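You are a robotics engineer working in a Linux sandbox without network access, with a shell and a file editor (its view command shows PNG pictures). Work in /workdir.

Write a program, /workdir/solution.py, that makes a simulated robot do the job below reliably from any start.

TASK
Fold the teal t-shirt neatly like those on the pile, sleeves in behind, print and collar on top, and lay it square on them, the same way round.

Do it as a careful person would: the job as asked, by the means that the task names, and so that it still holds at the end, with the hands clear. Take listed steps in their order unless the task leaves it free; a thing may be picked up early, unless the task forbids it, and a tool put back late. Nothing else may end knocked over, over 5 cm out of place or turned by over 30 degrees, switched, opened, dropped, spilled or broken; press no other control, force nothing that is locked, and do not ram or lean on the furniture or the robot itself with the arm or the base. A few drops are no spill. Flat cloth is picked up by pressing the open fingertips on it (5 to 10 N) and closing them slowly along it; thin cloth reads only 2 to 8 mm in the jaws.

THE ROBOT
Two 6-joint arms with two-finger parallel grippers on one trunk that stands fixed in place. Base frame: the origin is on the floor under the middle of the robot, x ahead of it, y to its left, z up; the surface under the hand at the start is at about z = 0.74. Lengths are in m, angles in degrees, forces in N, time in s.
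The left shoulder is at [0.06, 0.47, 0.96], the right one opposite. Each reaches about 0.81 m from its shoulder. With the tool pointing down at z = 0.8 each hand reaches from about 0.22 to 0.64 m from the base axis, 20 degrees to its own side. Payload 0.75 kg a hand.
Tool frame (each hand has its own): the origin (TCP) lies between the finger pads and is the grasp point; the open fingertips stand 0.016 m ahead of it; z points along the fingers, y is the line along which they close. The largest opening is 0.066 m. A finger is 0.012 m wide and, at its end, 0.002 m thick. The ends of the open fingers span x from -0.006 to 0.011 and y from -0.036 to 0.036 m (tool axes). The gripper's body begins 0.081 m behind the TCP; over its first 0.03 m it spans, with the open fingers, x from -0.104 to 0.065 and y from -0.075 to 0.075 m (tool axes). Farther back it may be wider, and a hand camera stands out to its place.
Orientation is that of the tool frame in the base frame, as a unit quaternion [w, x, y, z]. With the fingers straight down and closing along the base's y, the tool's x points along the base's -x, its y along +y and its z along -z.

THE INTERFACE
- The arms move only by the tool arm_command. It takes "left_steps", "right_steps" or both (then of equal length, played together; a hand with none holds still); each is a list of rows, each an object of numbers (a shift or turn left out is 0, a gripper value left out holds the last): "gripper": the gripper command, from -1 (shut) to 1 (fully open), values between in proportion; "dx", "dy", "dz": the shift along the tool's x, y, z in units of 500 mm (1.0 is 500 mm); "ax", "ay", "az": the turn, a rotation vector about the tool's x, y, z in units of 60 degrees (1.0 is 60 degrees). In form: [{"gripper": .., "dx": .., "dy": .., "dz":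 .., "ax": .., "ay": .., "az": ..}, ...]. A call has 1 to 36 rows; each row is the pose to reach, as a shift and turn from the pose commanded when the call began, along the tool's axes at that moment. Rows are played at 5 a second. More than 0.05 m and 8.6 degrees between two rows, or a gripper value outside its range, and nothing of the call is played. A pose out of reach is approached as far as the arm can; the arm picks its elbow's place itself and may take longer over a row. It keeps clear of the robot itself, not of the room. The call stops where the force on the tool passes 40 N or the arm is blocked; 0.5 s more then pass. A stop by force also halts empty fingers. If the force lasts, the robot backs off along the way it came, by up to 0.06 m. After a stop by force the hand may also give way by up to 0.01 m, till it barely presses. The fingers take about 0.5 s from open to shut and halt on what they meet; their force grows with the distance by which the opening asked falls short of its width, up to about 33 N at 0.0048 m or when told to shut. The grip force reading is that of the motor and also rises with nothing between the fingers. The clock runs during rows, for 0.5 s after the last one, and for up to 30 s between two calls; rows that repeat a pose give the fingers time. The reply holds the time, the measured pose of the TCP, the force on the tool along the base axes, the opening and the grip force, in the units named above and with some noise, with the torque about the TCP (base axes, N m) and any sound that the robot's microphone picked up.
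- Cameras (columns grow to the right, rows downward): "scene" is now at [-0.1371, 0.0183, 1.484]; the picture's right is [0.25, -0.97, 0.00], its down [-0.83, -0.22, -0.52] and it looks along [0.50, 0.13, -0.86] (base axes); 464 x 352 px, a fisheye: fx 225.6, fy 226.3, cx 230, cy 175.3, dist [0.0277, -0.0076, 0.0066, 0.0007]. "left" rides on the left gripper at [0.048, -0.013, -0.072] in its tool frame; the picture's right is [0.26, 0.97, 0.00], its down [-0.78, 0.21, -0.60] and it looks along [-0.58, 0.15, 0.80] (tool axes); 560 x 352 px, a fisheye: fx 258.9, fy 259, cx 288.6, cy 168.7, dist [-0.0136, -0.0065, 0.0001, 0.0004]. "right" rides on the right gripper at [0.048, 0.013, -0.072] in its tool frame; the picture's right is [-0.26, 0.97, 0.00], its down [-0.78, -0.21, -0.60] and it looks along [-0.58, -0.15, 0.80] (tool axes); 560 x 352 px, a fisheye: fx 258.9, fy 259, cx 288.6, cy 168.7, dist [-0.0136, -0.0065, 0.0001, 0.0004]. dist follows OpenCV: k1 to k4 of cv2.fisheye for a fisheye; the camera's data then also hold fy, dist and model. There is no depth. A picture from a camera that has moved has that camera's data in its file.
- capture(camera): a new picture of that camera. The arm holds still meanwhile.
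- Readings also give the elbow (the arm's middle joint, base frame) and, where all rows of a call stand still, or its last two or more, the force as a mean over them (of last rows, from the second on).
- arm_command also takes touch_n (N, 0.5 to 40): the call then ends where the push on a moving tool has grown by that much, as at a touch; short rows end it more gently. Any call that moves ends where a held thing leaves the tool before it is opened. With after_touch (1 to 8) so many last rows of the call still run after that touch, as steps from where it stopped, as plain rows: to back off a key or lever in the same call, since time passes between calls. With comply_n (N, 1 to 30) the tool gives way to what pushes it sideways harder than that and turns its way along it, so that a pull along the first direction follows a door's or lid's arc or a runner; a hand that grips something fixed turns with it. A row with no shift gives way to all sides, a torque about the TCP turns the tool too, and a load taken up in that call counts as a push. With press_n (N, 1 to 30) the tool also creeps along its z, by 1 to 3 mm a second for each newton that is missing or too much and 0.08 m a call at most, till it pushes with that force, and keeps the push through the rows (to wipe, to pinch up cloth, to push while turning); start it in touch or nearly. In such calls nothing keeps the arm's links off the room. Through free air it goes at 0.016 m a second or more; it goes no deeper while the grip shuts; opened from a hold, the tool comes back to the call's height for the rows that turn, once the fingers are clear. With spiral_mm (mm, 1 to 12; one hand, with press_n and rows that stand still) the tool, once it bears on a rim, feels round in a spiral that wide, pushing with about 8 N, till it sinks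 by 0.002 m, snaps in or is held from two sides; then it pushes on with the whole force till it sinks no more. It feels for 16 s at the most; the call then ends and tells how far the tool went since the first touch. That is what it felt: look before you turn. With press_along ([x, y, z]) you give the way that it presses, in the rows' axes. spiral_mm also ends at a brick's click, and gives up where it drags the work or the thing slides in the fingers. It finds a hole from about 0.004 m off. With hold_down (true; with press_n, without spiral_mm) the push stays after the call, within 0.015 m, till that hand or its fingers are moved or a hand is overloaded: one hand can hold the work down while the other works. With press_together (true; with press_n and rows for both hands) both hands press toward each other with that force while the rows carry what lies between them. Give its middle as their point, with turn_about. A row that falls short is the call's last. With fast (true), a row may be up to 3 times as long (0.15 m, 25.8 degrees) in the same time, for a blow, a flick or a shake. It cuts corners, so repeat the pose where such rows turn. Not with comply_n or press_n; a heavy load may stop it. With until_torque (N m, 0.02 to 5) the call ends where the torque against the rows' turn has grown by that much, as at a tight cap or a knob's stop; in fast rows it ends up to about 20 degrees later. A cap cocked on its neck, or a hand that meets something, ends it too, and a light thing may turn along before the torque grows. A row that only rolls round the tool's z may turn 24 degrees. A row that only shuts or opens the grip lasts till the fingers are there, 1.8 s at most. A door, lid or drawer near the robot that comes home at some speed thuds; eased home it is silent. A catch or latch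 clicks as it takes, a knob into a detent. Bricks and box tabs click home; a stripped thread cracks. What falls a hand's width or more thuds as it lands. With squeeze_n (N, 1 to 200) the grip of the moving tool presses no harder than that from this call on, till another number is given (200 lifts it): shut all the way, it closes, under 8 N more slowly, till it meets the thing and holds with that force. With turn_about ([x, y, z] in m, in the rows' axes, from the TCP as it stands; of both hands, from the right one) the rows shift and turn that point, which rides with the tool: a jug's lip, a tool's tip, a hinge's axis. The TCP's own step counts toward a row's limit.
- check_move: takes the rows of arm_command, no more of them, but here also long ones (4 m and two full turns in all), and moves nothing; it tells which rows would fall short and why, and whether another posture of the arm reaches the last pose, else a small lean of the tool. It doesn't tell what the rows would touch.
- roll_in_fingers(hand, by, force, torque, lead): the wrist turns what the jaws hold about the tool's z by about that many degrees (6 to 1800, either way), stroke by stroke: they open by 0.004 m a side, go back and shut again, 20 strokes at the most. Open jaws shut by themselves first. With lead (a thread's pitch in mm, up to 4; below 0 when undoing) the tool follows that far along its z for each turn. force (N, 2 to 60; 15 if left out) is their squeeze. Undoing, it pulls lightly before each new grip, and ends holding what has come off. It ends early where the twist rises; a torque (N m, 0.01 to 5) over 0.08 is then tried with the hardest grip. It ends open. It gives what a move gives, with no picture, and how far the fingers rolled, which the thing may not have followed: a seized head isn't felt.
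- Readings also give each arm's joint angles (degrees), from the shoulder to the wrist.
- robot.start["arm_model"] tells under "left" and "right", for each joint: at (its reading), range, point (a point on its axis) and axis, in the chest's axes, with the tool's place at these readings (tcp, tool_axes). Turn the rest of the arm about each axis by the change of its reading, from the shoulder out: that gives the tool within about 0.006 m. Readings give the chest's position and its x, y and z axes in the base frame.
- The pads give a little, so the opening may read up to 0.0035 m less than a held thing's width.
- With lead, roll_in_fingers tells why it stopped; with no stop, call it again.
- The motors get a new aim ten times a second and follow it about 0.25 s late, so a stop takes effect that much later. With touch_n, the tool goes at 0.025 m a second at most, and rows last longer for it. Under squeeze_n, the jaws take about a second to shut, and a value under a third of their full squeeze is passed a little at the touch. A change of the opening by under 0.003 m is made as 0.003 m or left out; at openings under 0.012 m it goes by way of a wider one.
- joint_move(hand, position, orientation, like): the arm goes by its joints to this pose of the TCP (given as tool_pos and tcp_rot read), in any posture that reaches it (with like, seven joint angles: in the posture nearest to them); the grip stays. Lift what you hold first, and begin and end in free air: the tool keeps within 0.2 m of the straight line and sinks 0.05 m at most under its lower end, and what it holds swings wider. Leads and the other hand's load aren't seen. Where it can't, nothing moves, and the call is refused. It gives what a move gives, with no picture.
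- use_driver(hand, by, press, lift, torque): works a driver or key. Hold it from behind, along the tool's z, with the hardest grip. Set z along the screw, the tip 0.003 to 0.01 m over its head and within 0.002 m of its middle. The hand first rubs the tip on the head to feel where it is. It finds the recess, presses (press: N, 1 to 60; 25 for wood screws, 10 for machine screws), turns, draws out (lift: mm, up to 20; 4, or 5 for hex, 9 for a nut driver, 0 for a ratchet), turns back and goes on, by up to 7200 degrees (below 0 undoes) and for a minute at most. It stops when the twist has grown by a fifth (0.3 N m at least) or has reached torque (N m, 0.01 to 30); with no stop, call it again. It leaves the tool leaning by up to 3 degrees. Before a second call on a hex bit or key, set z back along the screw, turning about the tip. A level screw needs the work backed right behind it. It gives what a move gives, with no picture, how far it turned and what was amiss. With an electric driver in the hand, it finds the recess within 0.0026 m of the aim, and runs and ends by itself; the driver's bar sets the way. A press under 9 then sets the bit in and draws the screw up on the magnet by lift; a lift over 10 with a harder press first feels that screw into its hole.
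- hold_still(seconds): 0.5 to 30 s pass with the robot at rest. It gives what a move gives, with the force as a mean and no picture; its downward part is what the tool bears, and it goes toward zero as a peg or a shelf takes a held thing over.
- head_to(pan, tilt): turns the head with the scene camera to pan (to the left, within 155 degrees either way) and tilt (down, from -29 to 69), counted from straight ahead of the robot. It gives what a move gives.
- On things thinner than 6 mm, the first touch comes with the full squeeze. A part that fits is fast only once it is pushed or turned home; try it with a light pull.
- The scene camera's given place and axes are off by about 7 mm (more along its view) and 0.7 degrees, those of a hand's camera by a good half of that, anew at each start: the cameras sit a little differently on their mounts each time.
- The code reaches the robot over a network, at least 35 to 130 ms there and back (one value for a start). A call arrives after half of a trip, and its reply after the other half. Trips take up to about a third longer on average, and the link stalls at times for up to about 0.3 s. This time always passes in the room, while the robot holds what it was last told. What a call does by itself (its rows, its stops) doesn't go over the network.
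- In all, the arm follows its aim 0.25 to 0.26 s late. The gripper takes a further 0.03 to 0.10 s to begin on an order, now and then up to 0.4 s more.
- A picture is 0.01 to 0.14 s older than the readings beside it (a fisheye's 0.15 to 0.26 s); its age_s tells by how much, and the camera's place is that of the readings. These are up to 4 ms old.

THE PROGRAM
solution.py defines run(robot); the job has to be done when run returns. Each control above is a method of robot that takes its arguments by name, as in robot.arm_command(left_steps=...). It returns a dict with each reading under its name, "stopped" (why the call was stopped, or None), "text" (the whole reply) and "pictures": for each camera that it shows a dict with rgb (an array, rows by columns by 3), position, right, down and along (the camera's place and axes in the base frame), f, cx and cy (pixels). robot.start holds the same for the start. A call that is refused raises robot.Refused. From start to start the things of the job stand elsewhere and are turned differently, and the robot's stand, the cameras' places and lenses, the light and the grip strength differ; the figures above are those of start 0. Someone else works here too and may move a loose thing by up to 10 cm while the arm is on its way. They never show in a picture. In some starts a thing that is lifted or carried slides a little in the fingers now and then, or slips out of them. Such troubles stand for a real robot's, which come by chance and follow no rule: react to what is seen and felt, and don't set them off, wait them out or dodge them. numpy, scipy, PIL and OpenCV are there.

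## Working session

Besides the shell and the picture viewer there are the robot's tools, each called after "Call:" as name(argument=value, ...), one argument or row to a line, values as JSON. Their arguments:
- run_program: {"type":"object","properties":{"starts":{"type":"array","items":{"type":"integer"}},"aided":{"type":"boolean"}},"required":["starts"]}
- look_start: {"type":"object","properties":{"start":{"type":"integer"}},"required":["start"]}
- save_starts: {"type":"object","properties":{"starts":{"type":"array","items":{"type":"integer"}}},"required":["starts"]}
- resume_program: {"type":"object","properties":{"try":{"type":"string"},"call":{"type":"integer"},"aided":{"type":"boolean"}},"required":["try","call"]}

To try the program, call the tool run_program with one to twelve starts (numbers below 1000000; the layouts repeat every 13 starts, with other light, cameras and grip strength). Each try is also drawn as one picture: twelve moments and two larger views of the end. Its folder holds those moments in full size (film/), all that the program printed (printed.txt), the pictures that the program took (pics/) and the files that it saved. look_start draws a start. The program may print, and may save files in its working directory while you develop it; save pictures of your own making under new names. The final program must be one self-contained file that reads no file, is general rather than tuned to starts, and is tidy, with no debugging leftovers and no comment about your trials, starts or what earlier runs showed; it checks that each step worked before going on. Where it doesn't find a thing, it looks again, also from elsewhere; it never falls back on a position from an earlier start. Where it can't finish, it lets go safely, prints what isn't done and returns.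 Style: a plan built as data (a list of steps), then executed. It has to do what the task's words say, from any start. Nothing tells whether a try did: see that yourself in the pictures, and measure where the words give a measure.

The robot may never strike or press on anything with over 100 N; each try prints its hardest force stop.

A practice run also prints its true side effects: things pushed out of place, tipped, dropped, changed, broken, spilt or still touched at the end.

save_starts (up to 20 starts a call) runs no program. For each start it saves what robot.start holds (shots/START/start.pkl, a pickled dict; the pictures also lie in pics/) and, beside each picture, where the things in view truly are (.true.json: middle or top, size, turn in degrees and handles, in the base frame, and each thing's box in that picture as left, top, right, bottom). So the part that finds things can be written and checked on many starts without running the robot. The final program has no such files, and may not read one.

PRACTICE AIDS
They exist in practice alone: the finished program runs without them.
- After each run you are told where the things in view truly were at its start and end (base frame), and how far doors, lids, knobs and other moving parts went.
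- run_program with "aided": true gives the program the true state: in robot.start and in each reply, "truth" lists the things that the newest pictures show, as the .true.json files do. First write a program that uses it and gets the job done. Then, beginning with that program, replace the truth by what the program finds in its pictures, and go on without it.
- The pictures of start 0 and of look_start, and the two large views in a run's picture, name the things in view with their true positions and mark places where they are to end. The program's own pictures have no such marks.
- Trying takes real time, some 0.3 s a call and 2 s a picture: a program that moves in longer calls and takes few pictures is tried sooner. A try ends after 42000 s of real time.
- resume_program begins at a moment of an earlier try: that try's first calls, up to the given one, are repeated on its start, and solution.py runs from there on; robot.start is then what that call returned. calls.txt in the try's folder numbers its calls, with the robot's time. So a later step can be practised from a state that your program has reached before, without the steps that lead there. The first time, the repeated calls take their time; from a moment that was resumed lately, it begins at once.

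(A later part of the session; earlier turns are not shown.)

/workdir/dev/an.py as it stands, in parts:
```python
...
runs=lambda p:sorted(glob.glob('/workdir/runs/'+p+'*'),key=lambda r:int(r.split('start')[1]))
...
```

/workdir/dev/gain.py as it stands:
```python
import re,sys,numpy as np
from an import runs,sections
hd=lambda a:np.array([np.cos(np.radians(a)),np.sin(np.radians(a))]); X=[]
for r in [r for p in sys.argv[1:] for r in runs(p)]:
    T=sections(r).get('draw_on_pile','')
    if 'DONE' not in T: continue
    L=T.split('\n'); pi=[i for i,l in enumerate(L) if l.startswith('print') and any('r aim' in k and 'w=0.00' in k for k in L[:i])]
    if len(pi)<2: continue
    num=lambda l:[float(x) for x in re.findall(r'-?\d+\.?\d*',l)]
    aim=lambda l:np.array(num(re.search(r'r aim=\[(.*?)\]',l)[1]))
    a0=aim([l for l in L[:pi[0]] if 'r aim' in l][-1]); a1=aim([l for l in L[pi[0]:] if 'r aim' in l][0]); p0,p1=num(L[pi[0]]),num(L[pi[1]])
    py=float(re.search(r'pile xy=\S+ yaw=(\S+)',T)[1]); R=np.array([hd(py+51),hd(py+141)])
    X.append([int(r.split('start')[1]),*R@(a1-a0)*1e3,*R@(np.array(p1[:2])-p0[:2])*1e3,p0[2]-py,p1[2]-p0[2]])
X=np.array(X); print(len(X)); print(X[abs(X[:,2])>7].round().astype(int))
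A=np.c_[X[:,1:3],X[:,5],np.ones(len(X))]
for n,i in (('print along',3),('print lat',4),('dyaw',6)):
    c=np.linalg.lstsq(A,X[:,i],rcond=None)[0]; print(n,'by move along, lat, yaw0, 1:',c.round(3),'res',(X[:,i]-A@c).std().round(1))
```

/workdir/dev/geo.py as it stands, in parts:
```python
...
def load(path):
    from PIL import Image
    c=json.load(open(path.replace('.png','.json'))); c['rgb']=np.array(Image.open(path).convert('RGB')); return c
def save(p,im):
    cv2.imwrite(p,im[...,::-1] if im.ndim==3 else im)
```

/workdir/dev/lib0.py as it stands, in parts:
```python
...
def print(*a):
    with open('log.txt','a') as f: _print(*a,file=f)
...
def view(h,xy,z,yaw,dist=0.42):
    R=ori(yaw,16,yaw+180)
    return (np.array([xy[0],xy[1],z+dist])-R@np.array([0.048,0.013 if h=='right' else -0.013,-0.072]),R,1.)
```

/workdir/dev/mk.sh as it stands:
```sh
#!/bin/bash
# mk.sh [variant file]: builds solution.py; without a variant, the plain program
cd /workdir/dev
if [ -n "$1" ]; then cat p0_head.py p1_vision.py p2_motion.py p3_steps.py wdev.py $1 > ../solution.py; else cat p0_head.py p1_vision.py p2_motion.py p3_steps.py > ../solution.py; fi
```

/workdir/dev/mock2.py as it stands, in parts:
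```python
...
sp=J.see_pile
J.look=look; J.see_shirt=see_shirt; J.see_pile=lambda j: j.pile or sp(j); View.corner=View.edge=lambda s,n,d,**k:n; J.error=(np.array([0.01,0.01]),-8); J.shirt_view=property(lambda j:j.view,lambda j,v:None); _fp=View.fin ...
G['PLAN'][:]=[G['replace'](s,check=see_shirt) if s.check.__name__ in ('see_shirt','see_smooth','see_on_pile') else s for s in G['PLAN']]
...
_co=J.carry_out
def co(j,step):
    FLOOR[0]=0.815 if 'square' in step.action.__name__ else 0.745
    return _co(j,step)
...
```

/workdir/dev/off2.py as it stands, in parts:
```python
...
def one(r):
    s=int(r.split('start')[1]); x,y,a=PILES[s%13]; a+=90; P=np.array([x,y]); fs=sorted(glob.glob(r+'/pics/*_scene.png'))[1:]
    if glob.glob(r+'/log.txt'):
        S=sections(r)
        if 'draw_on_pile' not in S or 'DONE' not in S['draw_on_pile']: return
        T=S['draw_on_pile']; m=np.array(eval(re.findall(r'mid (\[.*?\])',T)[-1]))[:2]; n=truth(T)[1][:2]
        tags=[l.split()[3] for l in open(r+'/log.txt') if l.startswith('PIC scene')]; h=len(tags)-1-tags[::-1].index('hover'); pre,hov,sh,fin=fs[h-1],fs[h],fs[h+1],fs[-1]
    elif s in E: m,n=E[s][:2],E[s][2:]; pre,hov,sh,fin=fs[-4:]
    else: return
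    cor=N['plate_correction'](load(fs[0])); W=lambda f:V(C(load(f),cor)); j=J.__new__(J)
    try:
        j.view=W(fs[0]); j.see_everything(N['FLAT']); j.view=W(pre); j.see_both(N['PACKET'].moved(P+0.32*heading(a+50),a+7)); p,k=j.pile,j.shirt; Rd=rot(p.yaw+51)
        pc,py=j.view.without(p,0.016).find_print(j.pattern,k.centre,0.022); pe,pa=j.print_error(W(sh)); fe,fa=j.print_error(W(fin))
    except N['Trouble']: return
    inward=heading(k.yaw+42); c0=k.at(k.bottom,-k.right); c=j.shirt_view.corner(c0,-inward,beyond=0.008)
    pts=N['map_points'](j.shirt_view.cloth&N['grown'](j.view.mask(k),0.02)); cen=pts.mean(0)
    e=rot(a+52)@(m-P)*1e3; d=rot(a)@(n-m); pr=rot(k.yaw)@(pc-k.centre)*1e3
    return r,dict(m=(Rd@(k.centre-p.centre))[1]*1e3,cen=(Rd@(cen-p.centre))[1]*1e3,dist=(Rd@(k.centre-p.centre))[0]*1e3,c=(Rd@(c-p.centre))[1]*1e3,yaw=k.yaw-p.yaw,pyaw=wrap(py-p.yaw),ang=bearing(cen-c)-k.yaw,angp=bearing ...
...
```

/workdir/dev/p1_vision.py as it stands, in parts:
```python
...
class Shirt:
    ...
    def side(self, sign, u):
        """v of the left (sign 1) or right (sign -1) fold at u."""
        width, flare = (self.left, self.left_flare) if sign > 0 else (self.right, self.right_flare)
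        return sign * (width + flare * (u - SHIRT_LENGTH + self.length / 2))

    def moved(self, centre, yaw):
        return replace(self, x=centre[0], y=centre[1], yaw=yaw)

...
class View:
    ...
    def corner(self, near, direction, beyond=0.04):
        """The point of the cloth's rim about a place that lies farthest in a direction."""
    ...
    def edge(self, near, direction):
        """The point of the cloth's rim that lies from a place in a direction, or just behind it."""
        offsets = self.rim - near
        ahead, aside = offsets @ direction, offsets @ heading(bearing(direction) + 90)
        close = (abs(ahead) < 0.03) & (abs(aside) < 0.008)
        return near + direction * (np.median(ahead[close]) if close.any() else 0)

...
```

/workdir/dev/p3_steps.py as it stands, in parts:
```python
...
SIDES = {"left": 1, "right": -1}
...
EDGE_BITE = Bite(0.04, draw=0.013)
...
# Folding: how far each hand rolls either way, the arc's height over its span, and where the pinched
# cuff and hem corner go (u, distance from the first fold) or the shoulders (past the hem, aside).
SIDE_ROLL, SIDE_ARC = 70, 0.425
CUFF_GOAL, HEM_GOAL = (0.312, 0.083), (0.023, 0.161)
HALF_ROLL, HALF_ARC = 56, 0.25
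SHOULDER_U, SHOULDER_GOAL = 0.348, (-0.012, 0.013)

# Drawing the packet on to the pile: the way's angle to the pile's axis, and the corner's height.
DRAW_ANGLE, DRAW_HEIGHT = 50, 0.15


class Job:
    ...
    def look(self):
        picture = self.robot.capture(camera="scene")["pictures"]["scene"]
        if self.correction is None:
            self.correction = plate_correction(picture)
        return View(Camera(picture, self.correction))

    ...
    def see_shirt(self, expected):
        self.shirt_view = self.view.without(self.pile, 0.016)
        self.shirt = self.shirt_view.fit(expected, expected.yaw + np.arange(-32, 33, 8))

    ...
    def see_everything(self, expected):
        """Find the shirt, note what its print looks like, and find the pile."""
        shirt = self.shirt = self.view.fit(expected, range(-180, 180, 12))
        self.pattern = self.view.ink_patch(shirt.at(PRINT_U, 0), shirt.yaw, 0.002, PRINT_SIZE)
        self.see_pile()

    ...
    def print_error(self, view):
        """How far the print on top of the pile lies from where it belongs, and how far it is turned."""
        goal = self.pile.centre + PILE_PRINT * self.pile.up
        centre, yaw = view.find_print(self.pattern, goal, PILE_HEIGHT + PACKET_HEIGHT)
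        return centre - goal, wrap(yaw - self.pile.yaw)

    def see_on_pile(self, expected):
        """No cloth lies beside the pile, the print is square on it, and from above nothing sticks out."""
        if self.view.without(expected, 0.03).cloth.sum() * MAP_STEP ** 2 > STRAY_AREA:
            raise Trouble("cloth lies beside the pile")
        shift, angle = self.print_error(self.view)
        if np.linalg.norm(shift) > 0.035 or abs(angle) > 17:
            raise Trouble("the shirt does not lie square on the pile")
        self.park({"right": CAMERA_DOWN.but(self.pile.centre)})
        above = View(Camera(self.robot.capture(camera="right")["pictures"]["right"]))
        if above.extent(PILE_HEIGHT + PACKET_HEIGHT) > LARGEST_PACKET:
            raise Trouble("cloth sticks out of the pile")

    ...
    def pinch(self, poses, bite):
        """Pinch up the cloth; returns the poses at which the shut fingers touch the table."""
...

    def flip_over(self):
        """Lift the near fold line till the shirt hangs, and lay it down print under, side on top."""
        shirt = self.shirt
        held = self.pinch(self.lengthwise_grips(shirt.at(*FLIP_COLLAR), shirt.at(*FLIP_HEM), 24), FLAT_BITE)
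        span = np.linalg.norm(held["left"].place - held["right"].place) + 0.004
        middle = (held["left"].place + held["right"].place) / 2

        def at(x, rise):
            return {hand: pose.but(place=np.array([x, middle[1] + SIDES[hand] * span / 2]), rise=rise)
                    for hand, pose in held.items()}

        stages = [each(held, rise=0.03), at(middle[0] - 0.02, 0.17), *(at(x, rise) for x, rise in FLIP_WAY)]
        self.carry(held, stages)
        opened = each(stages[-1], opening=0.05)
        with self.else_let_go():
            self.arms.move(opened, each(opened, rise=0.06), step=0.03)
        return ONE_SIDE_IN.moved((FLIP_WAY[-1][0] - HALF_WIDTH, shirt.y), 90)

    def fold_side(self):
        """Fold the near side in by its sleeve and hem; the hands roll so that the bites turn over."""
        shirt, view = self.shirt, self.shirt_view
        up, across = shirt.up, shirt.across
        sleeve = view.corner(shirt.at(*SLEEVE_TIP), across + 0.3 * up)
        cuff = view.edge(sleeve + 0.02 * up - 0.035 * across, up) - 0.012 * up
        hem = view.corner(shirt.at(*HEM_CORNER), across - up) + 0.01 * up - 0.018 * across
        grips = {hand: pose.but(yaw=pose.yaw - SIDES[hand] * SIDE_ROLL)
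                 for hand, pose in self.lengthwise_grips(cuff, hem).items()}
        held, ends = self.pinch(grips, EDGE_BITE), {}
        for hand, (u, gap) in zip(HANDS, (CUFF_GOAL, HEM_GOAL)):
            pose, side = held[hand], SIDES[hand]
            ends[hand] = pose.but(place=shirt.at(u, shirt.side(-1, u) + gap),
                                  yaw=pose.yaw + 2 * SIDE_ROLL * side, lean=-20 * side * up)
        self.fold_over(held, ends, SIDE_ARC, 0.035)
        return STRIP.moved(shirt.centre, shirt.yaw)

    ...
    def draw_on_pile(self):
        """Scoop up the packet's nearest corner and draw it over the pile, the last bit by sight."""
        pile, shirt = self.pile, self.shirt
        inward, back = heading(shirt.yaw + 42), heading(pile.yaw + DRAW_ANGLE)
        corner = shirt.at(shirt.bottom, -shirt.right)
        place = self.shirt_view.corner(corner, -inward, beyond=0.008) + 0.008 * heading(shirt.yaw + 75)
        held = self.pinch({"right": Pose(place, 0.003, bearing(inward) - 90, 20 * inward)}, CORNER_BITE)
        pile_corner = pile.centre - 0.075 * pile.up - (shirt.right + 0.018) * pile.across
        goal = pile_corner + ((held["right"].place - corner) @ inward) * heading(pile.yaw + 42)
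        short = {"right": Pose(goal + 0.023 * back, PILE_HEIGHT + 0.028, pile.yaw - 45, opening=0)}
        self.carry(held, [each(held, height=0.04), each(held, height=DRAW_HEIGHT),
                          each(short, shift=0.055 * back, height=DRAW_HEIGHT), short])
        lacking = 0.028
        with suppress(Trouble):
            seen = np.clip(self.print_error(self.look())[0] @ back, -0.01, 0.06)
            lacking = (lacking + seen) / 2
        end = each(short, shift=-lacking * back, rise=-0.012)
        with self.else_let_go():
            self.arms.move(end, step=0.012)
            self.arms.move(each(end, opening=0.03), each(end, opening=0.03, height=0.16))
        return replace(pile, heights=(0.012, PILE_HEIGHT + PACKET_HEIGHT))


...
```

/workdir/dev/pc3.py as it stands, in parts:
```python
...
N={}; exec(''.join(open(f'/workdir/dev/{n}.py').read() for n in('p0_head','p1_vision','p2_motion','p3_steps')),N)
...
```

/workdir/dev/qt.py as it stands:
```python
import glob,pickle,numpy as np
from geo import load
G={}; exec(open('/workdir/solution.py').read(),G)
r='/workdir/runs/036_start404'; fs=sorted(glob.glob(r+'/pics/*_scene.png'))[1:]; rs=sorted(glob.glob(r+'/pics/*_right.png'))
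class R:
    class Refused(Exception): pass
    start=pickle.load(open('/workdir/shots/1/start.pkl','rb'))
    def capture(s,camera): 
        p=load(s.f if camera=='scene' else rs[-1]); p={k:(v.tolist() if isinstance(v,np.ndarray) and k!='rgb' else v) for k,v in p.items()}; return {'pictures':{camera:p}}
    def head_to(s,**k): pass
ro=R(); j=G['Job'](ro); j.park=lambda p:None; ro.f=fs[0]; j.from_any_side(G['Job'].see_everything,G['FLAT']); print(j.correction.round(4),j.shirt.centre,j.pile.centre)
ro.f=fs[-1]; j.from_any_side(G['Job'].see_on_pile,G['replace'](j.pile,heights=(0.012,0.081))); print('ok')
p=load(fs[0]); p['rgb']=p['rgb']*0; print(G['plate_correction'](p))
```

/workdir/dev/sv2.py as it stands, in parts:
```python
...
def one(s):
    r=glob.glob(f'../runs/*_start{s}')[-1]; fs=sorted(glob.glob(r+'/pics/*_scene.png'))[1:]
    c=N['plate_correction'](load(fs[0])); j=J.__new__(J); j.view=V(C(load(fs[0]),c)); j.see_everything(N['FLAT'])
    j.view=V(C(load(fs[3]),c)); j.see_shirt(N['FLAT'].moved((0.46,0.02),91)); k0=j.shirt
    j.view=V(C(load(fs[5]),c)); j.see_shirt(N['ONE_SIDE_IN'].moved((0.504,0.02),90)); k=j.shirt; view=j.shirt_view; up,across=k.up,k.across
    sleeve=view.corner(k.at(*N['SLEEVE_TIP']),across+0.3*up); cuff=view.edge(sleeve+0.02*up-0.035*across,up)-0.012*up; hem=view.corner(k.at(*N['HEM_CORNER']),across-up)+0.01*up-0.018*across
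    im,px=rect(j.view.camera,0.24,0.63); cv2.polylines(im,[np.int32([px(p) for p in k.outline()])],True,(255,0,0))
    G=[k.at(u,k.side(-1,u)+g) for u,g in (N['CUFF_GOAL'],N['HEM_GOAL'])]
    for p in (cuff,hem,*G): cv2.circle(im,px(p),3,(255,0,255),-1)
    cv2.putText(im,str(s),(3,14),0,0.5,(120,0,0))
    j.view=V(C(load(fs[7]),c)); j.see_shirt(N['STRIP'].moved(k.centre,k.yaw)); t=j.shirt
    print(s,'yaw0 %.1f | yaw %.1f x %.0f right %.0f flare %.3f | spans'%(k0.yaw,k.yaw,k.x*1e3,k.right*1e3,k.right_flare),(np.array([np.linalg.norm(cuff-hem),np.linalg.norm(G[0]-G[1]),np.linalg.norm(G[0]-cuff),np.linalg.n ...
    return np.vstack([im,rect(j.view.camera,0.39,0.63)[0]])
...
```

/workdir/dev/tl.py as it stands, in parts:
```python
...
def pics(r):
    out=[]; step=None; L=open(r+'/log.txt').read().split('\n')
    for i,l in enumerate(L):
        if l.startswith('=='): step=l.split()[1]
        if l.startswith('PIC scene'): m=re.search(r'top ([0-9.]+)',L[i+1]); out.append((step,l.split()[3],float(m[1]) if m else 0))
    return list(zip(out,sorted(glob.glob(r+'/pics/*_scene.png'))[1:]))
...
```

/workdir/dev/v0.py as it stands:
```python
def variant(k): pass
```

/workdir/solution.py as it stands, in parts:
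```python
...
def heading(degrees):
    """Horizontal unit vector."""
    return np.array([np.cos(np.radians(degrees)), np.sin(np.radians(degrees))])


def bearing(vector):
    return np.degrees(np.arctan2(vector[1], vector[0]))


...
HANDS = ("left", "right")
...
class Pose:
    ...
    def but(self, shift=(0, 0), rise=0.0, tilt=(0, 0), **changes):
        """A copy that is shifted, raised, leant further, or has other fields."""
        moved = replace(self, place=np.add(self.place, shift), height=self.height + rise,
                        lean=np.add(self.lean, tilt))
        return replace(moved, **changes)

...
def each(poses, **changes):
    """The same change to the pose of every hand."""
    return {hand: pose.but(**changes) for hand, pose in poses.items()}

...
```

View /workdir/dev/t.png

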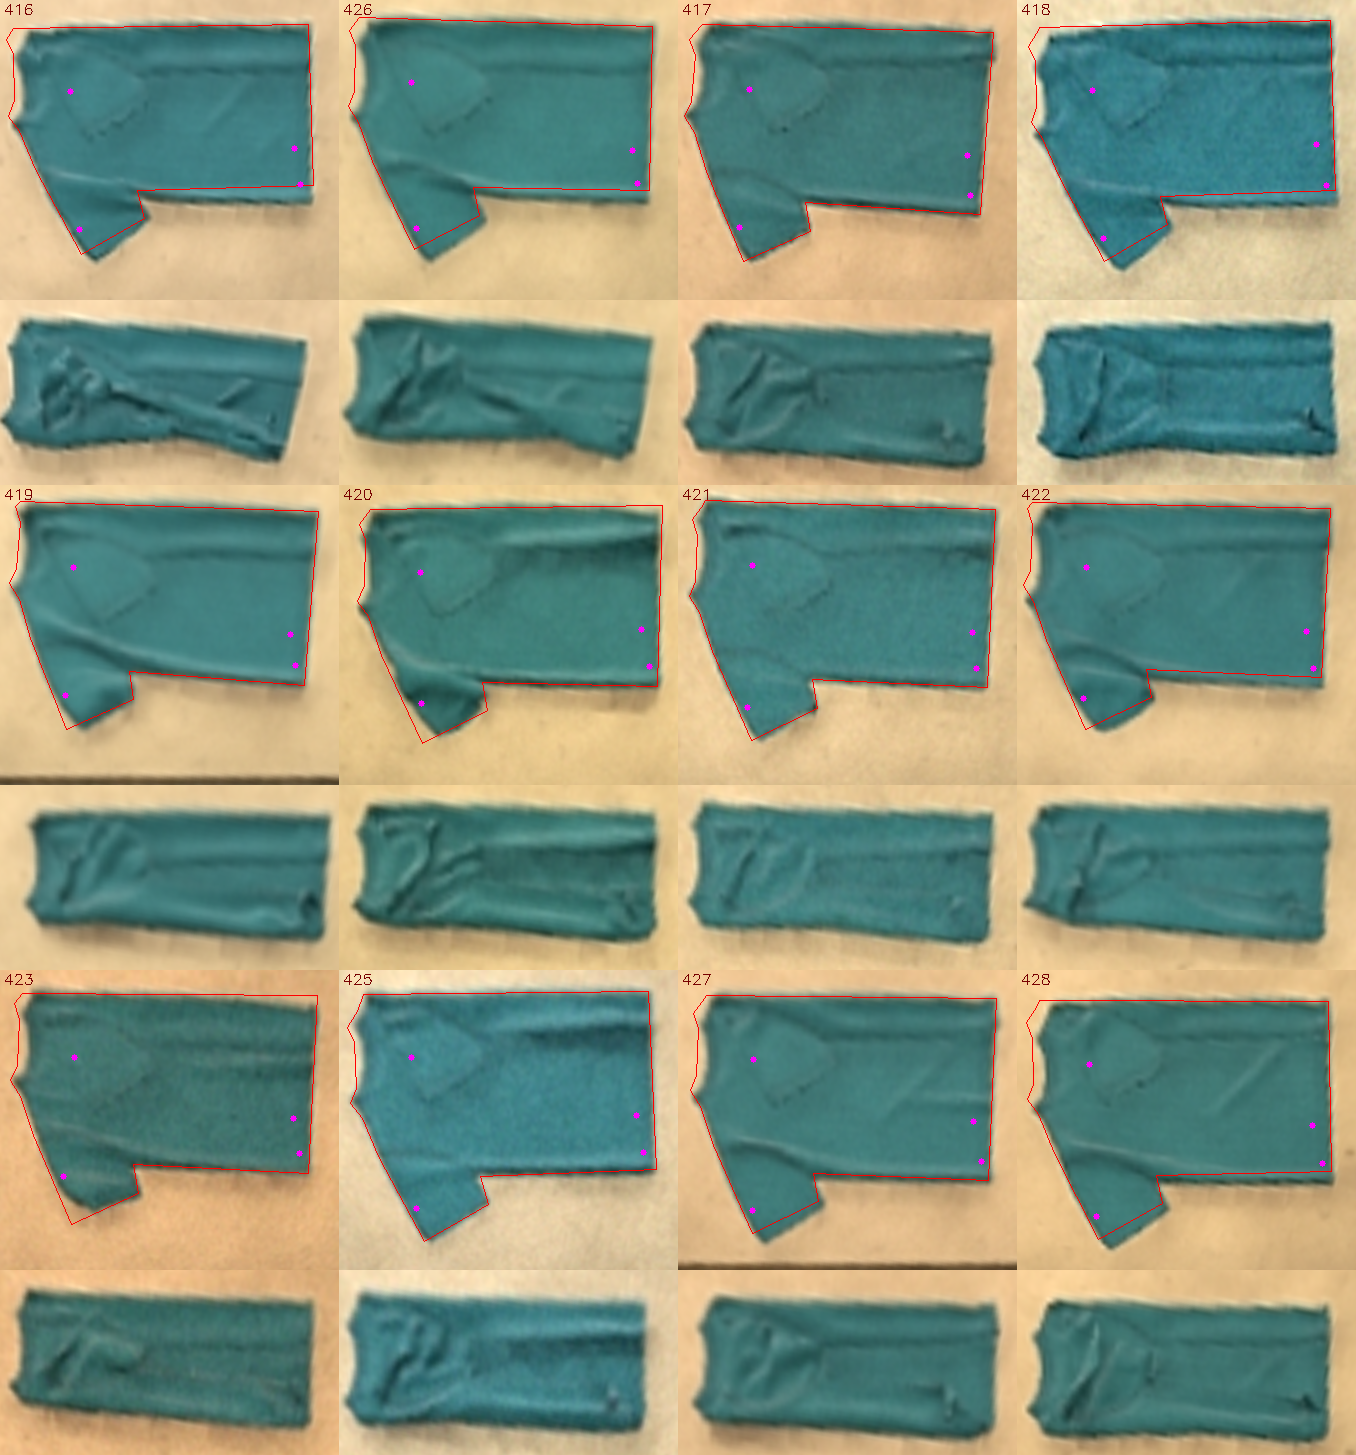

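```bash
cd /workdir/dev
cat > wa.py <<'E'
import sys,glob,numpy as np
from pc3 import *
J,V,C=N['Job'],N['View'],N['Camera']
def one(r):
    s=int(r.split('start')[1]); fs=sorted(glob.glob(r+'/pics/*_scene.png'))[1:]; i5,i7=5,7
    if glob.glob(r+'/log.txt'):
        from an import pics
        P=pics(r); f5=[f for (st,t),f in P if st=='flip_over' and t=='look'][-1]; f7=[f for (st,t),f in P if st=='fold_side' and t=='look'][-1]
    else: f5,f7=fs[5],fs[7]
    try:
        c=N['plate_correction'](load(fs[0])); j=J.__new__(J); j.view=V(C(load(fs[0]),c)); j.see_everything(N['FLAT'])
        j.view=V(C(load(f5),c)); j.see_shirt(N['ONE_SIDE_IN'].moved((0.504,0.02),90)); k=j.shirt; view=j.shirt_view; up,across=k.up,k.across
        sleeve=view.corner(k.at(*N['SLEEVE_TIP']),across+0.3*up); cuff=view.edge(sleeve+0.02*up-0.035*across,up)-0.012*up; hem=view.corner(k.at(*N['HEM_CORNER']),across-up)+0.01*up-0.018*across
        G=[k.at(u,k.side(-1,u)+g) for u,g in (N['CUFF_GOAL'],N['HEM_GOAL'])]
        j.view=V(C(load(f7),c)); j.see_shirt(N['STRIP'].moved(k.centre,k.yaw)); t=j.shirt
    except N['Trouble']: return
    e=lambda sg,u:(j.shirt_view.edge(t.at(u,t.side(sg,u)),sg*t.across)-t.centre)@t.across*1e3
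    near=[e(1,u) for u in (0.04,0.18,0.32)]; far=[e(-1,u) for u in (0.04,0.18,0.32)]; n=np.linalg.norm
    return [s,(n(G[0]-G[1])-n(cuff-hem))*1e3,(G[0]-cuff)@up*1e3,(G[1]-hem)@up*1e3,n(G[0]-cuff)*1e3,n(G[1]-hem)*1e3,k.right*1e3,k.right_flare*1e3,(near[0]+near[2])/2-near[1],(far[0]+far[2])/2-far[1],t.yaw-k.yaw-np.degrees(k.right_flare)*0,t.left*2e3]
from multiprocessing import Pool
with Pool(4) as pool: X=np.array([o for o in pool.map(one,[r for p in sys.argv[1:] for r in runs(p)]) if o])
np.set_printoptions(suppress=True,linewidth=200); np.save('/tmp/wa.npy',X); X=X[np.argsort(-X[:,8])]
print('s spread du_cuff du_hem trav_cuff trav_hem right flare | waist farbow dyaw w',len(X)); print(X[:14].round().astype(int)); print('mean',X.mean(0).round(1),'\nsd',X.std(0).round(1),'\nr waist',np.corrcoef(X.T)[8].round(2))
for lo,hi in ((-30,-9),(-9,-6),(-6,-3),(-3,0),(0,3),(3,30)):
    m=(X[:,1]>lo)&(X[:,1]<=hi); print(lo,hi,m.sum(),X[m,8].mean().round(1),X[m,8].max().round(1),X[m,9].mean().round(1))
E
OMP_NUM_THREADS=1 OPENBLAS_NUM_THREADS=1 python3 wa.py 024 027 034 035 036 037
```

```text
s spread du_cuff du_hem trav_cuff trav_hem right flare | waist farbow dyaw w 72
[[ 416    7    6    7  180   47   61   18   18    4   -4  157]
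 [ 413   -4    5    6  181   67   85  -91   15    4   -6  155]
 [ 322    5    0    4  183   44   71   37   14    3   -7  152]
 [ 426    7   11    8  189   44   64   13   11    3   -3  154]
 [ 312   -7    1    8  179   54   76  -55    9    2   -3  136]
 [ 412    2    0    5  197   46   85   39    9    3   -2  160]
 [ 405   -2    1    6  188   51   82  -14    8  -16    1  182]
 [ 388  -13    1   11  193   73   93  -85    8    2    2  163]
 [ 353   36   20  -17  146   96   69 -200    8    7    9  152]
 [ 409   -7   -2    9  174   38   72   -5    7    4   -2  154]
 [ 402   -4    4    9  184   52   77  -37    7   -1    1  159]
 [ 428    0    6   12  198   51   75   25    7   -2   -2  182]
 [ 323   -8    5   10  189   64   84  -77    7    3    0  167]
 [ 377   -2    5    9  186   46   69   -7    7    0   -1  152]]
mean [380.3  -2.8   2.9   8.1 182.6  51.   75.4 -24.5   3.8   0.   -0.7 160.6] 
sd [34.9  6.5  4.4  4.  10.3 10.9  8.8 46.3  4.   3.6  2.2  8.4] 
r waist [-0.02  0.27  0.05 -0.28  0.24  0.13  0.17  0.09  1.    0.13 -0.26 -0.1 ]
-30 -9 6 2.6 8.0 -3.0
-9 -6 14 2.9 9.5 1.2
-6 -3 24 3.2 15.2 -0.0
-3 0 13 3.7 8.0 -1.4
0 3 9 4.2 9.0 0.1
3 30 5 8.7 17.9 2.6
```

```bash
cd /workdir/dev; python3 - <<'E'
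s=open('p3_steps.py').read()
def rep(a,b):
    global s
    assert s.count(a)==1,a
    s=s.replace(a,b)
rep('''        held, ends = self.pinch(grips, EDGE_BITE), {}
        for hand, (u, gap) in zip(HANDS, (CUFF_GOAL, HEM_GOAL)):
            pose, side = held[hand], SIDES[hand]
            ends[hand] = pose.but(place=shirt.at(u, shirt.side(-1, u) + gap),
                                  yaw=pose.yaw + 2 * SIDE_ROLL * side, lean=-20 * side * up)
''','''        goals = [shirt.at(u, shirt.side(-1, u) + gap) for u, gap in (CUFF_GOAL, HEM_GOAL)]
        too_taut = max(np.linalg.norm(goals[0] - goals[1]) + SIDE_SLACK - np.linalg.norm(cuff - hem), 0)
        held, ends = self.pinch(grips, EDGE_BITE), {}
        for (hand, side), goal in zip(SIDES.items(), goals):
            ends[hand] = held[hand].but(place=goal - side * too_taut / 2 * up, lean=-20 * side * up,
                                        yaw=held[hand].yaw + 2 * SIDE_ROLL * side)
''')
rep('''# cuff and hem corner go (u, distance from the first fold) or the shoulders (past the hem, aside).
SIDE_ROLL, SIDE_ARC = 70, 0.425
CUFF_GOAL, HEM_GOAL = (0.312, 0.083), (0.023, 0.161)
''','''# cuff and hem corner go (u, distance from the first fold) or the shoulders (past the hem, aside).
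SIDE_ROLL, SIDE_ARC = 70, 0.425
CUFF_GOAL, HEM_GOAL = (0.312, 0.083), (0.023, 0.161)
SIDE_SLACK = 0.003
''')
rep('''# Drawing the packet on to the pile: the way's angle to the pile's axis, and the corner's height.
DRAW_ANGLE, DRAW_HEIGHT = 50, 0.15
''','''# Drawing the packet on to the pile: the way's angle to the pile's axis, the corner's height,
# and how far aside the corner goes at the end for each degree that the packet is seen turned.
DRAW_ANGLE, DRAW_HEIGHT, DRAW_STEERING = 50, 0.15, 0.0018
''')
rep('''        lacking = 0.028
        with suppress(Trouble):
            seen = np.clip(self.print_error(self.look())[0] @ back, -0.01, 0.06)
            lacking = (lacking + seen) / 2
        end = each(short, shift=-lacking * back, rise=-0.012)
''','''        lacking, aside = 0.028, 0
        with suppress(Trouble):
            shift, angle = self.print_error(self.look())
            lacking = (lacking + np.clip(shift @ back, -0.01, 0.06)) / 2
            aside = DRAW_STEERING * np.clip(angle - 1, -12, 12)
        end = each(short, shift=aside * heading(bearing(back) + 90) - lacking * back, rise=-0.012)
''')
rep('abs(angle) > 17','abs(angle) > 14')
open('p3_steps.py','w').write(s)
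E
./mk.sh v0.py; for a in -15 15; do sed "s/(n+\[0.02,0.02\],0)/(n+[0.02,0.02],J.PY+$a)/; s/^def co(j,step):/def co(j,step):\n    J.PY=j.pile.yaw if j.pile else 0/" mock2.py > /tmp/mock3.py; python3 /tmp/mock3.py 0 1 2 3 4 5 6 7 8 9 10 11 12 | sort -u | cut -c1-170 | grep -v ' 6[89]\., ' | head; done; ./mk.sh; awk 'length>110' ../solution.py; python3 qt.py
```

```text
0 time 126; 1 time 119; 2 time 117; 3 time 119; 4 time 117; 5 time 122; 6 time 117; 7 time 119; 8 time 117; 9 time 116; 10 time 117; 11 time 119; 12 time 117; 
0 time 126; 1 time 119; 2 time 117; 3 time 119; 4 time 117; 5 time 122; 6 time 117; 7 time 119; 8 time 117; 9 time 116; 10 time 117; 11 time 118; 12 time 117; 
[-0.0015 -0.0024 -0.0102  0.0214  0.5192  0.3137] [0.44455751 0.06011621] [ 0.34002211 -0.38796553]
ok
[0. 0. 0. 0. 0. 0.]
```

```bash
cd /workdir/dev; mkdir -p old38; cp p0_head.py p1_vision.py p2_motion.py p3_steps.py old38/; cmp ../solution.py <(cat old38/p?_*.py) && echo plain
```

```text
plain
```

Call:
run_program(
  starts=[429,430,431,432,434,435,436,437,438,439,440,441],
)

```text
start 429: the program ran to its end; ended at 131 s after 75 calls; force stops 0; side effects: none; picture: runs/038_start429/film.png
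truly, at the start (base frame, m): teal t-shirt middle [0.423, 0.035, 0.742], its own corners (two of the hem, then the upper outer ends) [[0.192, 0.142, 0.742], [0.252, -0.153, 0.742], [0.567, -0.171, 0.743], [0.476, 0.28, 0.743]], the middle of its top edge [0.599, 0.07, 0.742], 100% lying open; folded teal t-shirt middle [0.344, -0.401, 0.791], turned -78.0 degrees; folded teal t-shirt middle [0.343, -0.392, 0.77], turned -76.0 degrees; folded teal t-shirt middle [0.34, -0.399, 0.75], turned -79.0 degrees
truly, at the end (base frame, m): teal t-shirt middle [0.339, -0.401, 0.814], its own corners (two of the hem, then the upper outer ends) [[0.426, -0.328, 0.807], [0.413, -0.406, 0.811], [0.326, -0.403, 0.806], [0.373, -0.432, 0.829]], the middle of its top edge [0.432, -0.39, 0.808], 27% lying open; folded teal t-shirt middle [0.344, -0.401, 0.791], turned -78.0 degrees; folded teal t-shirt middle [0.343, -0.392, 0.77], turned -76.0 degrees; folded teal t-shirt middle [0.34, -0.399, 0.75], turned -79.0 degrees
The shirt lies folded on the pile.

start 430: the program ran to its end; ended at 139 s after 74 calls; force stops 0; side effects: none; picture: runs/038_start430/film.png
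truly, at the start (base frame, m): teal t-shirt middle [0.453, 0.061, 0.742], its own corners (two of the hem, then the upper outer ends) [[0.244, 0.206, 0.742], [0.252, -0.095, 0.742], [0.56, -0.166, 0.743], [0.547, 0.294, 0.743]], the middle of its top edge [0.633, 0.066, 0.742], 100% lying open; folded teal t-shirt middle [0.348, -0.386, 0.791], turned -84.0 degrees; folded teal t-shirt middle [0.348, -0.378, 0.77], turned -83.0 degrees; folded teal t-shirt middle [0.343, -0.385, 0.75], turned -86.0 degrees
truly, at the end (base frame, m): teal t-shirt middle [0.336, -0.392, 0.814], its own corners (two of the hem, then the upper outer ends) [[0.419, -0.354, 0.809], [0.371, -0.428, 0.805], [0.316, -0.386, 0.806], [0.385, -0.428, 0.829]], the middle of its top edge [0.433, -0.385, 0.805], 26% lying open; folded teal t-shirt middle [0.348, -0.386, 0.791], turned -84.0 degrees; folded teal t-shirt middle [0.348, -0.378, 0.77], turned -83.0 degrees; folded teal t-shirt middle [0.343, -0.385, 0.75], turned -86.0 degrees
The shirt lies folded on the pile.

start 431: the program ran to its end; ended at 130 s after 73 calls; force stops 0; side effects: none; picture: runs/038_start431/film.png
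truly, at the start (base frame, m): teal t-shirt middle [0.423, 0.016, 0.742], its own corners (two of the hem, then the upper outer ends) [[0.241, 0.195, 0.742], [0.198, -0.103, 0.742], [0.49, -0.226, 0.743], [0.555, 0.23, 0.743]], the middle of its top edge [0.601, -0.009, 0.742], 100% lying open; folded teal t-shirt middle [0.357, -0.362, 0.791], turned -79.0 degrees; folded teal t-shirt middle [0.357, -0.353, 0.77], turned -77.0 degrees; folded teal t-shirt middle [0.353, -0.361, 0.75], turned -80.0 degrees
truly, at the end (base frame, m): teal t-shirt middle [0.359, -0.373, 0.813], its own corners (two of the hem, then the upper outer ends) [[0.44, -0.326, 0.808], [0.448, -0.373, 0.813], [0.338, -0.36, 0.806], [0.406, -0.407, 0.818]], the middle of its top edge [0.452, -0.359, 0.818], 27% lying open; folded teal t-shirt middle [0.357, -0.362, 0.791], turned -79.0 degrees; folded teal t-shirt middle [0.357, -0.353, 0.77], turned -77.0 degrees; folded teal t-shirt middle [0.353, -0.361, 0.75], turned -80.0 degrees
The shirt lies folded on the pile.

start 432: the program ran to its end; ended at 144 s after 80 calls; force stops 0; side effects: none; picture: runs/038_start432/film.png
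truly, at the start (base frame, m): teal t-shirt middle [0.474, -0.041, 0.742], its own corners (two of the hem, then the upper outer ends) [[0.275, 0.117, 0.742], [0.263, -0.184, 0.742], [0.566, -0.275, 0.743], [0.583, 0.185, 0.743]], the middle of its top edge [0.654, -0.048, 0.742], 100% lying open; folded teal t-shirt middle [0.453, -0.484, 0.791], turned -112.0 degrees; folded teal t-shirt middle [0.453, -0.48, 0.77], turned -111.0 degrees
truly, at the end (base frame, m): teal t-shirt middle [0.446, -0.49, 0.813], its own corners (two of the hem, then the upper outer ends) [[0.542, -0.491, 0.808], [0.493, -0.553, 0.817], [0.451, -0.455, 0.81], [0.456, -0.547, 0.816]], the middle of its top edge [0.529, -0.524, 0.808], 26% lying open; folded teal t-shirt middle [0.453, -0.484, 0.791], turned -112.0 degrees; folded teal t-shirt middle [0.453, -0.48, 0.77], turned -111.0 degrees; folded teal t-shirt middle [0.445, -0.484, 0.75], turned -114.0 degrees
The shirt lies folded on the pile.

start 434: the program ran to its end; ended at 132 s after 73 calls; force stops 0; side effects: none; picture: runs/038_start434/film.png
truly, at the start (base frame, m): teal t-shirt middle [0.484, 0.015, 0.742], its own corners (two of the hem, then the upper outer ends) [[0.344, 0.227, 0.742], [0.24, -0.056, 0.743], [0.5, -0.236, 0.743], [0.658, 0.197, 0.743]], the middle of its top edge [0.654, -0.047, 0.742], 100% lying open; folded teal t-shirt middle [0.38, -0.409, 0.791], turned -60.0 degrees; folded teal t-shirt middle [0.376, -0.408, 0.77], turned -59.0 degrees; folded teal t-shirt middle [0.375, -0.414, 0.75], turned -61.0 degrees
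truly, at the end (base frame, m): teal t-shirt middle [0.379, -0.413, 0.813], its own corners (two of the hem, then the upper outer ends) [[0.432, -0.345, 0.808], [0.466, -0.395, 0.812], [0.359, -0.435, 0.807], [0.424, -0.423, 0.824]], the middle of its top edge [0.467, -0.37, 0.81], 27% lying open; folded teal t-shirt middle [0.38, -0.41, 0.791], turned -60.0 degrees; folded teal t-shirt middle [0.376, -0.408, 0.77], turned -59.0 degrees; folded teal t-shirt middle [0.375, -0.414, 0.75], turned -61.0 degrees
The shirt lies folded on the pile.

start 435: the program ran to its end; ended at 130 s after 73 calls; force stops 0; side effects: none; picture: runs/038_start435/film.png
truly, at the start (base frame, m): teal t-shirt middle [0.426, -0.061, 0.742], its own corners (two of the hem, then the upper outer ends) [[0.225, 0.095, 0.742], [0.216, -0.206, 0.742], [0.52, -0.294, 0.743], [0.534, 0.166, 0.743]], the middle of its top edge [0.606, -0.067, 0.742], 100% lying open; folded teal t-shirt middle [0.365, -0.437, 0.791], turned -110.0 degrees; folded teal t-shirt middle [0.365, -0.433, 0.77], turned -109.0 degrees; folded teal t-shirt middle [0.357, -0.437, 0.75], turned -111.0 degrees
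truly, at the end (base frame, m): teal t-shirt middle [0.35, -0.435, 0.813], its own corners (two of the hem, then the upper outer ends) [[0.43, -0.432, 0.808], [0.389, -0.498, 0.814], [0.366, -0.404, 0.81], [0.366, -0.495, 0.82]], the middle of its top edge [0.453, -0.473, 0.803], 29% lying open; folded teal t-shirt middle [0.365, -0.437, 0.791], turned -110.0 degrees; folded teal t-shirt middle [0.365, -0.433, 0.77], turned -109.0 degrees; folded teal t-shirt middle [0.357, -0.437, 0.75], turned -111.0 degrees
The shirt lies folded on the pile.

start 436: the program ran to its end; ended at 136 s after 76 calls; force stops 0; side effects: none; picture: runs/038_start436/film.png
truly, at the start (base frame, m): teal t-shirt middle [0.441, -0.047, 0.742], its own corners (two of the hem, then the upper outer ends) [[0.215, 0.069, 0.742], [0.262, -0.228, 0.742], [0.577, -0.259, 0.743], [0.504, 0.196, 0.743]], the middle of its top edge [0.619, -0.019, 0.742], 100% lying open; folded teal t-shirt middle [0.346, -0.446, 0.791], turned -72.0 degrees; folded teal t-shirt middle [0.344, -0.437, 0.77], turned -71.0 degrees; folded teal t-shirt middle [0.341, -0.445, 0.75], turned -73.0 degrees
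truly, at the end (base frame, m): teal t-shirt middle [0.339, -0.449, 0.813], its own corners (two of the hem, then the upper outer ends) [[0.41, -0.394, 0.809], [0.423, -0.447, 0.811], [0.319, -0.457, 0.806], [0.382, -0.483, 0.817]], the middle of its top edge [0.429, -0.411, 0.806], 27% lying open; folded teal t-shirt middle [0.346, -0.446, 0.791], turned -72.0 degrees; folded teal t-shirt middle [0.344, -0.437, 0.77], turned -71.0 degrees; folded teal t-shirt middle [0.341, -0.445, 0.75], turned -73.0 degrees
The shirt lies folded on the pile.

start 437: the program ran to its end; ended at 128 s after 73 calls; force stops 0; side effects: none; picture: runs/038_start437/film.png
truly, at the start (base frame, m): teal t-shirt middle [0.433, -0.076, 0.742], its own corners (two of the hem, then the upper outer ends) [[0.211, 0.048, 0.742], [0.247, -0.25, 0.742], [0.561, -0.293, 0.743], [0.505, 0.164, 0.743]], the middle of its top edge [0.612, -0.055, 0.742], 100% lying open; folded teal t-shirt middle [0.363, -0.419, 0.791], turned -71.0 degrees; folded teal t-shirt middle [0.361, -0.41, 0.77], turned -70.0 degrees; folded teal t-shirt middle [0.358, -0.418, 0.75], turned -72.0 degrees
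truly, at the end (base frame, m): teal t-shirt middle [0.348, -0.423, 0.813], its own corners (two of the hem, then the upper outer ends) [[0.406, -0.368, 0.809], [0.422, -0.425, 0.814], [0.348, -0.394, 0.808], [0.399, -0.455, 0.817]], the middle of its top edge [0.445, -0.39, 0.803], 28% lying open; folded teal t-shirt middle [0.363, -0.419, 0.791], turned -71.0 degrees; folded teal t-shirt middle [0.361, -0.41, 0.77], turned -70.0 degrees; folded teal t-shirt middle [0.358, -0.418, 0.75], turned -72.0 degrees
The shirt lies folded on the pile.

start 438: the program ran to its end; ended at 133 s after 72 calls; force stops 0; side effects: none; picture: runs/038_start438/film.png
truly, at the start (base frame, m): teal t-shirt middle [0.433, -0.076, 0.742], its own corners (two of the hem, then the upper outer ends) [[0.212, 0.051, 0.742], [0.246, -0.249, 0.742], [0.559, -0.293, 0.743], [0.507, 0.165, 0.743]], the middle of its top edge [0.612, -0.055, 0.742], 100% lying open; folded teal t-shirt middle [0.321, -0.411, 0.791], turned -86.0 degrees; folded teal t-shirt middle [0.321, -0.403, 0.77], turned -84.0 degrees; folded teal t-shirt middle [0.316, -0.411, 0.75], turned -87.0 degrees
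truly, at the end (base frame, m): teal t-shirt middle [0.319, -0.417, 0.814], its own corners (two of the hem, then the upper outer ends) [[0.396, -0.376, 0.809], [0.38, -0.451, 0.82], [0.307, -0.403, 0.806], [0.36, -0.454, 0.825]], the middle of its top edge [0.417, -0.415, 0.803], 27% lying open; folded teal t-shirt middle [0.32, -0.411, 0.791], turned -86.0 degrees; folded teal t-shirt middle [0.321, -0.403, 0.77], turned -84.0 degrees; folded teal t-shirt middle [0.316, -0.411, 0.75], turned -87.0 degrees
The shirt lies folded on the pile.

start 439: the program ran to its end; ended at 128 s after 71 calls; force stops 0; side effects: none; picture: runs/038_start439/film.png
truly, at the start (base frame, m): teal t-shirt middle [0.428, 0.04, 0.742], its own corners (two of the hem, then the upper outer ends) [[0.189, 0.127, 0.742], [0.275, -0.162, 0.742], [0.591, -0.152, 0.743], [0.46, 0.29, 0.743]], the middle of its top edge [0.601, 0.092, 0.742], 100% lying open; folded teal t-shirt middle [0.351, -0.337, 0.791], turned -114.0 degrees; folded teal t-shirt middle [0.35, -0.333, 0.77], turned -113.0 degrees; folded teal t-shirt middle [0.342, -0.337, 0.75], turned -116.0 degrees
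truly, at the end (base frame, m): teal t-shirt middle [0.343, -0.343, 0.813], its own corners (two of the hem, then the upper outer ends) [[0.434, -0.358, 0.809], [0.394, -0.406, 0.812], [0.321, -0.34, 0.807], [0.362, -0.388, 0.823]], the middle of its top edge [0.434, -0.379, 0.806], 29% lying open; folded teal t-shirt middle [0.351, -0.337, 0.791], turned -114.0 degrees; folded teal t-shirt middle [0.35, -0.333, 0.77], turned -113.0 degrees; folded teal t-shirt middle [0.342, -0.337, 0.75], turned -116.0 degrees
The shirt lies folded on the pile.

start 440: the program ran to its end; ended at 133 s after 71 calls; force stops 0; side effects: none; picture: runs/038_start440/film.png
truly, at the start (base frame, m): teal t-shirt middle [0.502, -0.089, 0.742], its own corners (two of the hem, then the upper outer ends) [[0.292, 0.056, 0.742], [0.301, -0.245, 0.742], [0.609, -0.316, 0.743], [0.596, 0.144, 0.743]], the middle of its top edge [0.682, -0.084, 0.742], 100% lying open; folded teal t-shirt middle [0.517, -0.494, 0.791], turned -90.0 degrees; folded teal t-shirt middle [0.518, -0.49, 0.77], turned -89.0 degrees; folded teal t-shirt middle [0.513, -0.496, 0.75], turned -92.0 degrees
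truly, at the end (base frame, m): teal t-shirt middle [0.51, -0.5, 0.813], its own corners (two of the hem, then the upper outer ends) [[0.595, -0.462, 0.808], [0.567, -0.568, 0.822], [0.502, -0.497, 0.806], [0.536, -0.532, 0.816]], the middle of its top edge [0.606, -0.51, 0.805], 28% lying open; folded teal t-shirt middle [0.516, -0.494, 0.791], turned -90.0 degrees; folded teal t-shirt middle [0.518, -0.49, 0.77], turned -89.0 degrees; folded teal t-shirt middle [0.513, -0.496, 0.75], turned -92.0 degrees
The shirt lies folded on the pile.

start 441: the program ran to its end; ended at 132 s after 73 calls; force stops 0; side effects: none; picture: runs/038_start441/film.png
truly, at the start (base frame, m): teal t-shirt middle [0.401, 0.07, 0.742], its own corners (two of the hem, then the upper outer ends) [[0.198, 0.224, 0.742], [0.194, -0.077, 0.742], [0.498, -0.162, 0.743], [0.505, 0.298, 0.743]], the middle of its top edge [0.581, 0.067, 0.742], 100% lying open; folded teal t-shirt middle [0.337, -0.327, 0.791], turned -72.0 degrees; folded teal t-shirt middle [0.335, -0.318, 0.77], turned -71.0 degrees; folded teal t-shirt middle [0.332, -0.326, 0.75], turned -73.0 degrees
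truly, at the end (base frame, m): teal t-shirt middle [0.322, -0.333, 0.813], its own corners (two of the hem, then the upper outer ends) [[0.396, -0.288, 0.809], [0.396, -0.336, 0.81], [0.328, -0.362, 0.813], [0.369, -0.352, 0.822]], the middle of its top edge [0.413, -0.298, 0.803], 27% lying open; folded teal t-shirt middle [0.337, -0.327, 0.791], turned -72.0 degrees; folded teal t-shirt middle [0.335, -0.318, 0.77], turned -71.0 degrees; folded teal t-shirt middle [0.332, -0.326, 0.75], turned -73.0 degrees
The shirt lies folded on the pile.
```

```bash
cd /workdir/dev; grep -q '^429 ' ends.txt || cat >> ends.txt <<'E'
429 0.339 -0.401 0.432 -0.39
430 0.336 -0.392 0.433 -0.385
431 0.359 -0.373 0.452 -0.359
432 0.446 -0.49 0.529 -0.524
434 0.379 -0.413 0.467 -0.37
435 0.35 -0.435 0.453 -0.473
436 0.339 -0.449 0.429 -0.411
437 0.348 -0.423 0.445 -0.39
438 0.319 -0.417 0.417 -0.415
439 0.343 -0.343 0.434 -0.379
440 0.51 -0.5 0.606 -0.51
441 0.322 -0.333 0.413 -0.298
E
cmp ../solution.py <(cat old38/p?_*.py) && echo "solution = old38"; python3 ou.py 038 4; cat ../runs/038_start*/printed.txt | sort | uniq -c
```

```text
solution = old38
429 mid [-5  1] neck [88 -8] edges out by: top,bottom,left,right [ 5 -1 13 -8] box [184 194]
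430 mid [-13  -5] neck [85 -8] edges out by: top,bottom,left,right [-1  3  6 -1] box [178 206]
431 mid [  0 -11] neck [ 94 -15] edges out by: top,bottom,left,right [  8 -10  -5   2] box [178 199]
432 mid [-4 -8] neck [85 -9] edges out by: top,bottom,left,right [ 2 -9 -2  2] box [175 194]
434 mid [-3 -3] neck [ 95 -10] edges out by: top,bottom,left,right [ 4 -9  1 -3] box [173 196]
435 mid [-16  -4] neck [94 -4] edges out by: top,bottom,left,right [ 2  6  0 -4] box [174 209]
436 mid [-8 -1] neck [90  8] edges out by: top,bottom,left,right [ 0 -3  7 -5] box [171 198]
437 mid [-15   1] neck [87  1] edges out by: top,bottom,left,right [ 0 11  8 -7] box [179 209]
438 mid [-2 -6] neck [ 95 -11] edges out by: top,bottom,left,right [ 6 -7 -1 -3] box [170 197]
439 mid [-5 -9] neck [93 -5] edges out by: top,bottom,left,right [ 5 -6  0  1] box [181 199]
440 mid [-7 -6] neck [ 89 -16] edges out by: top,bottom,left,right [ 4 -7  3  2] box [183 194]
441 mid [-16  -1] neck [81  4] edges out by: top,bottom,left,right [-4  8  7 -4] box [184 203]
     12 The shirt lies folded on the pile.
```

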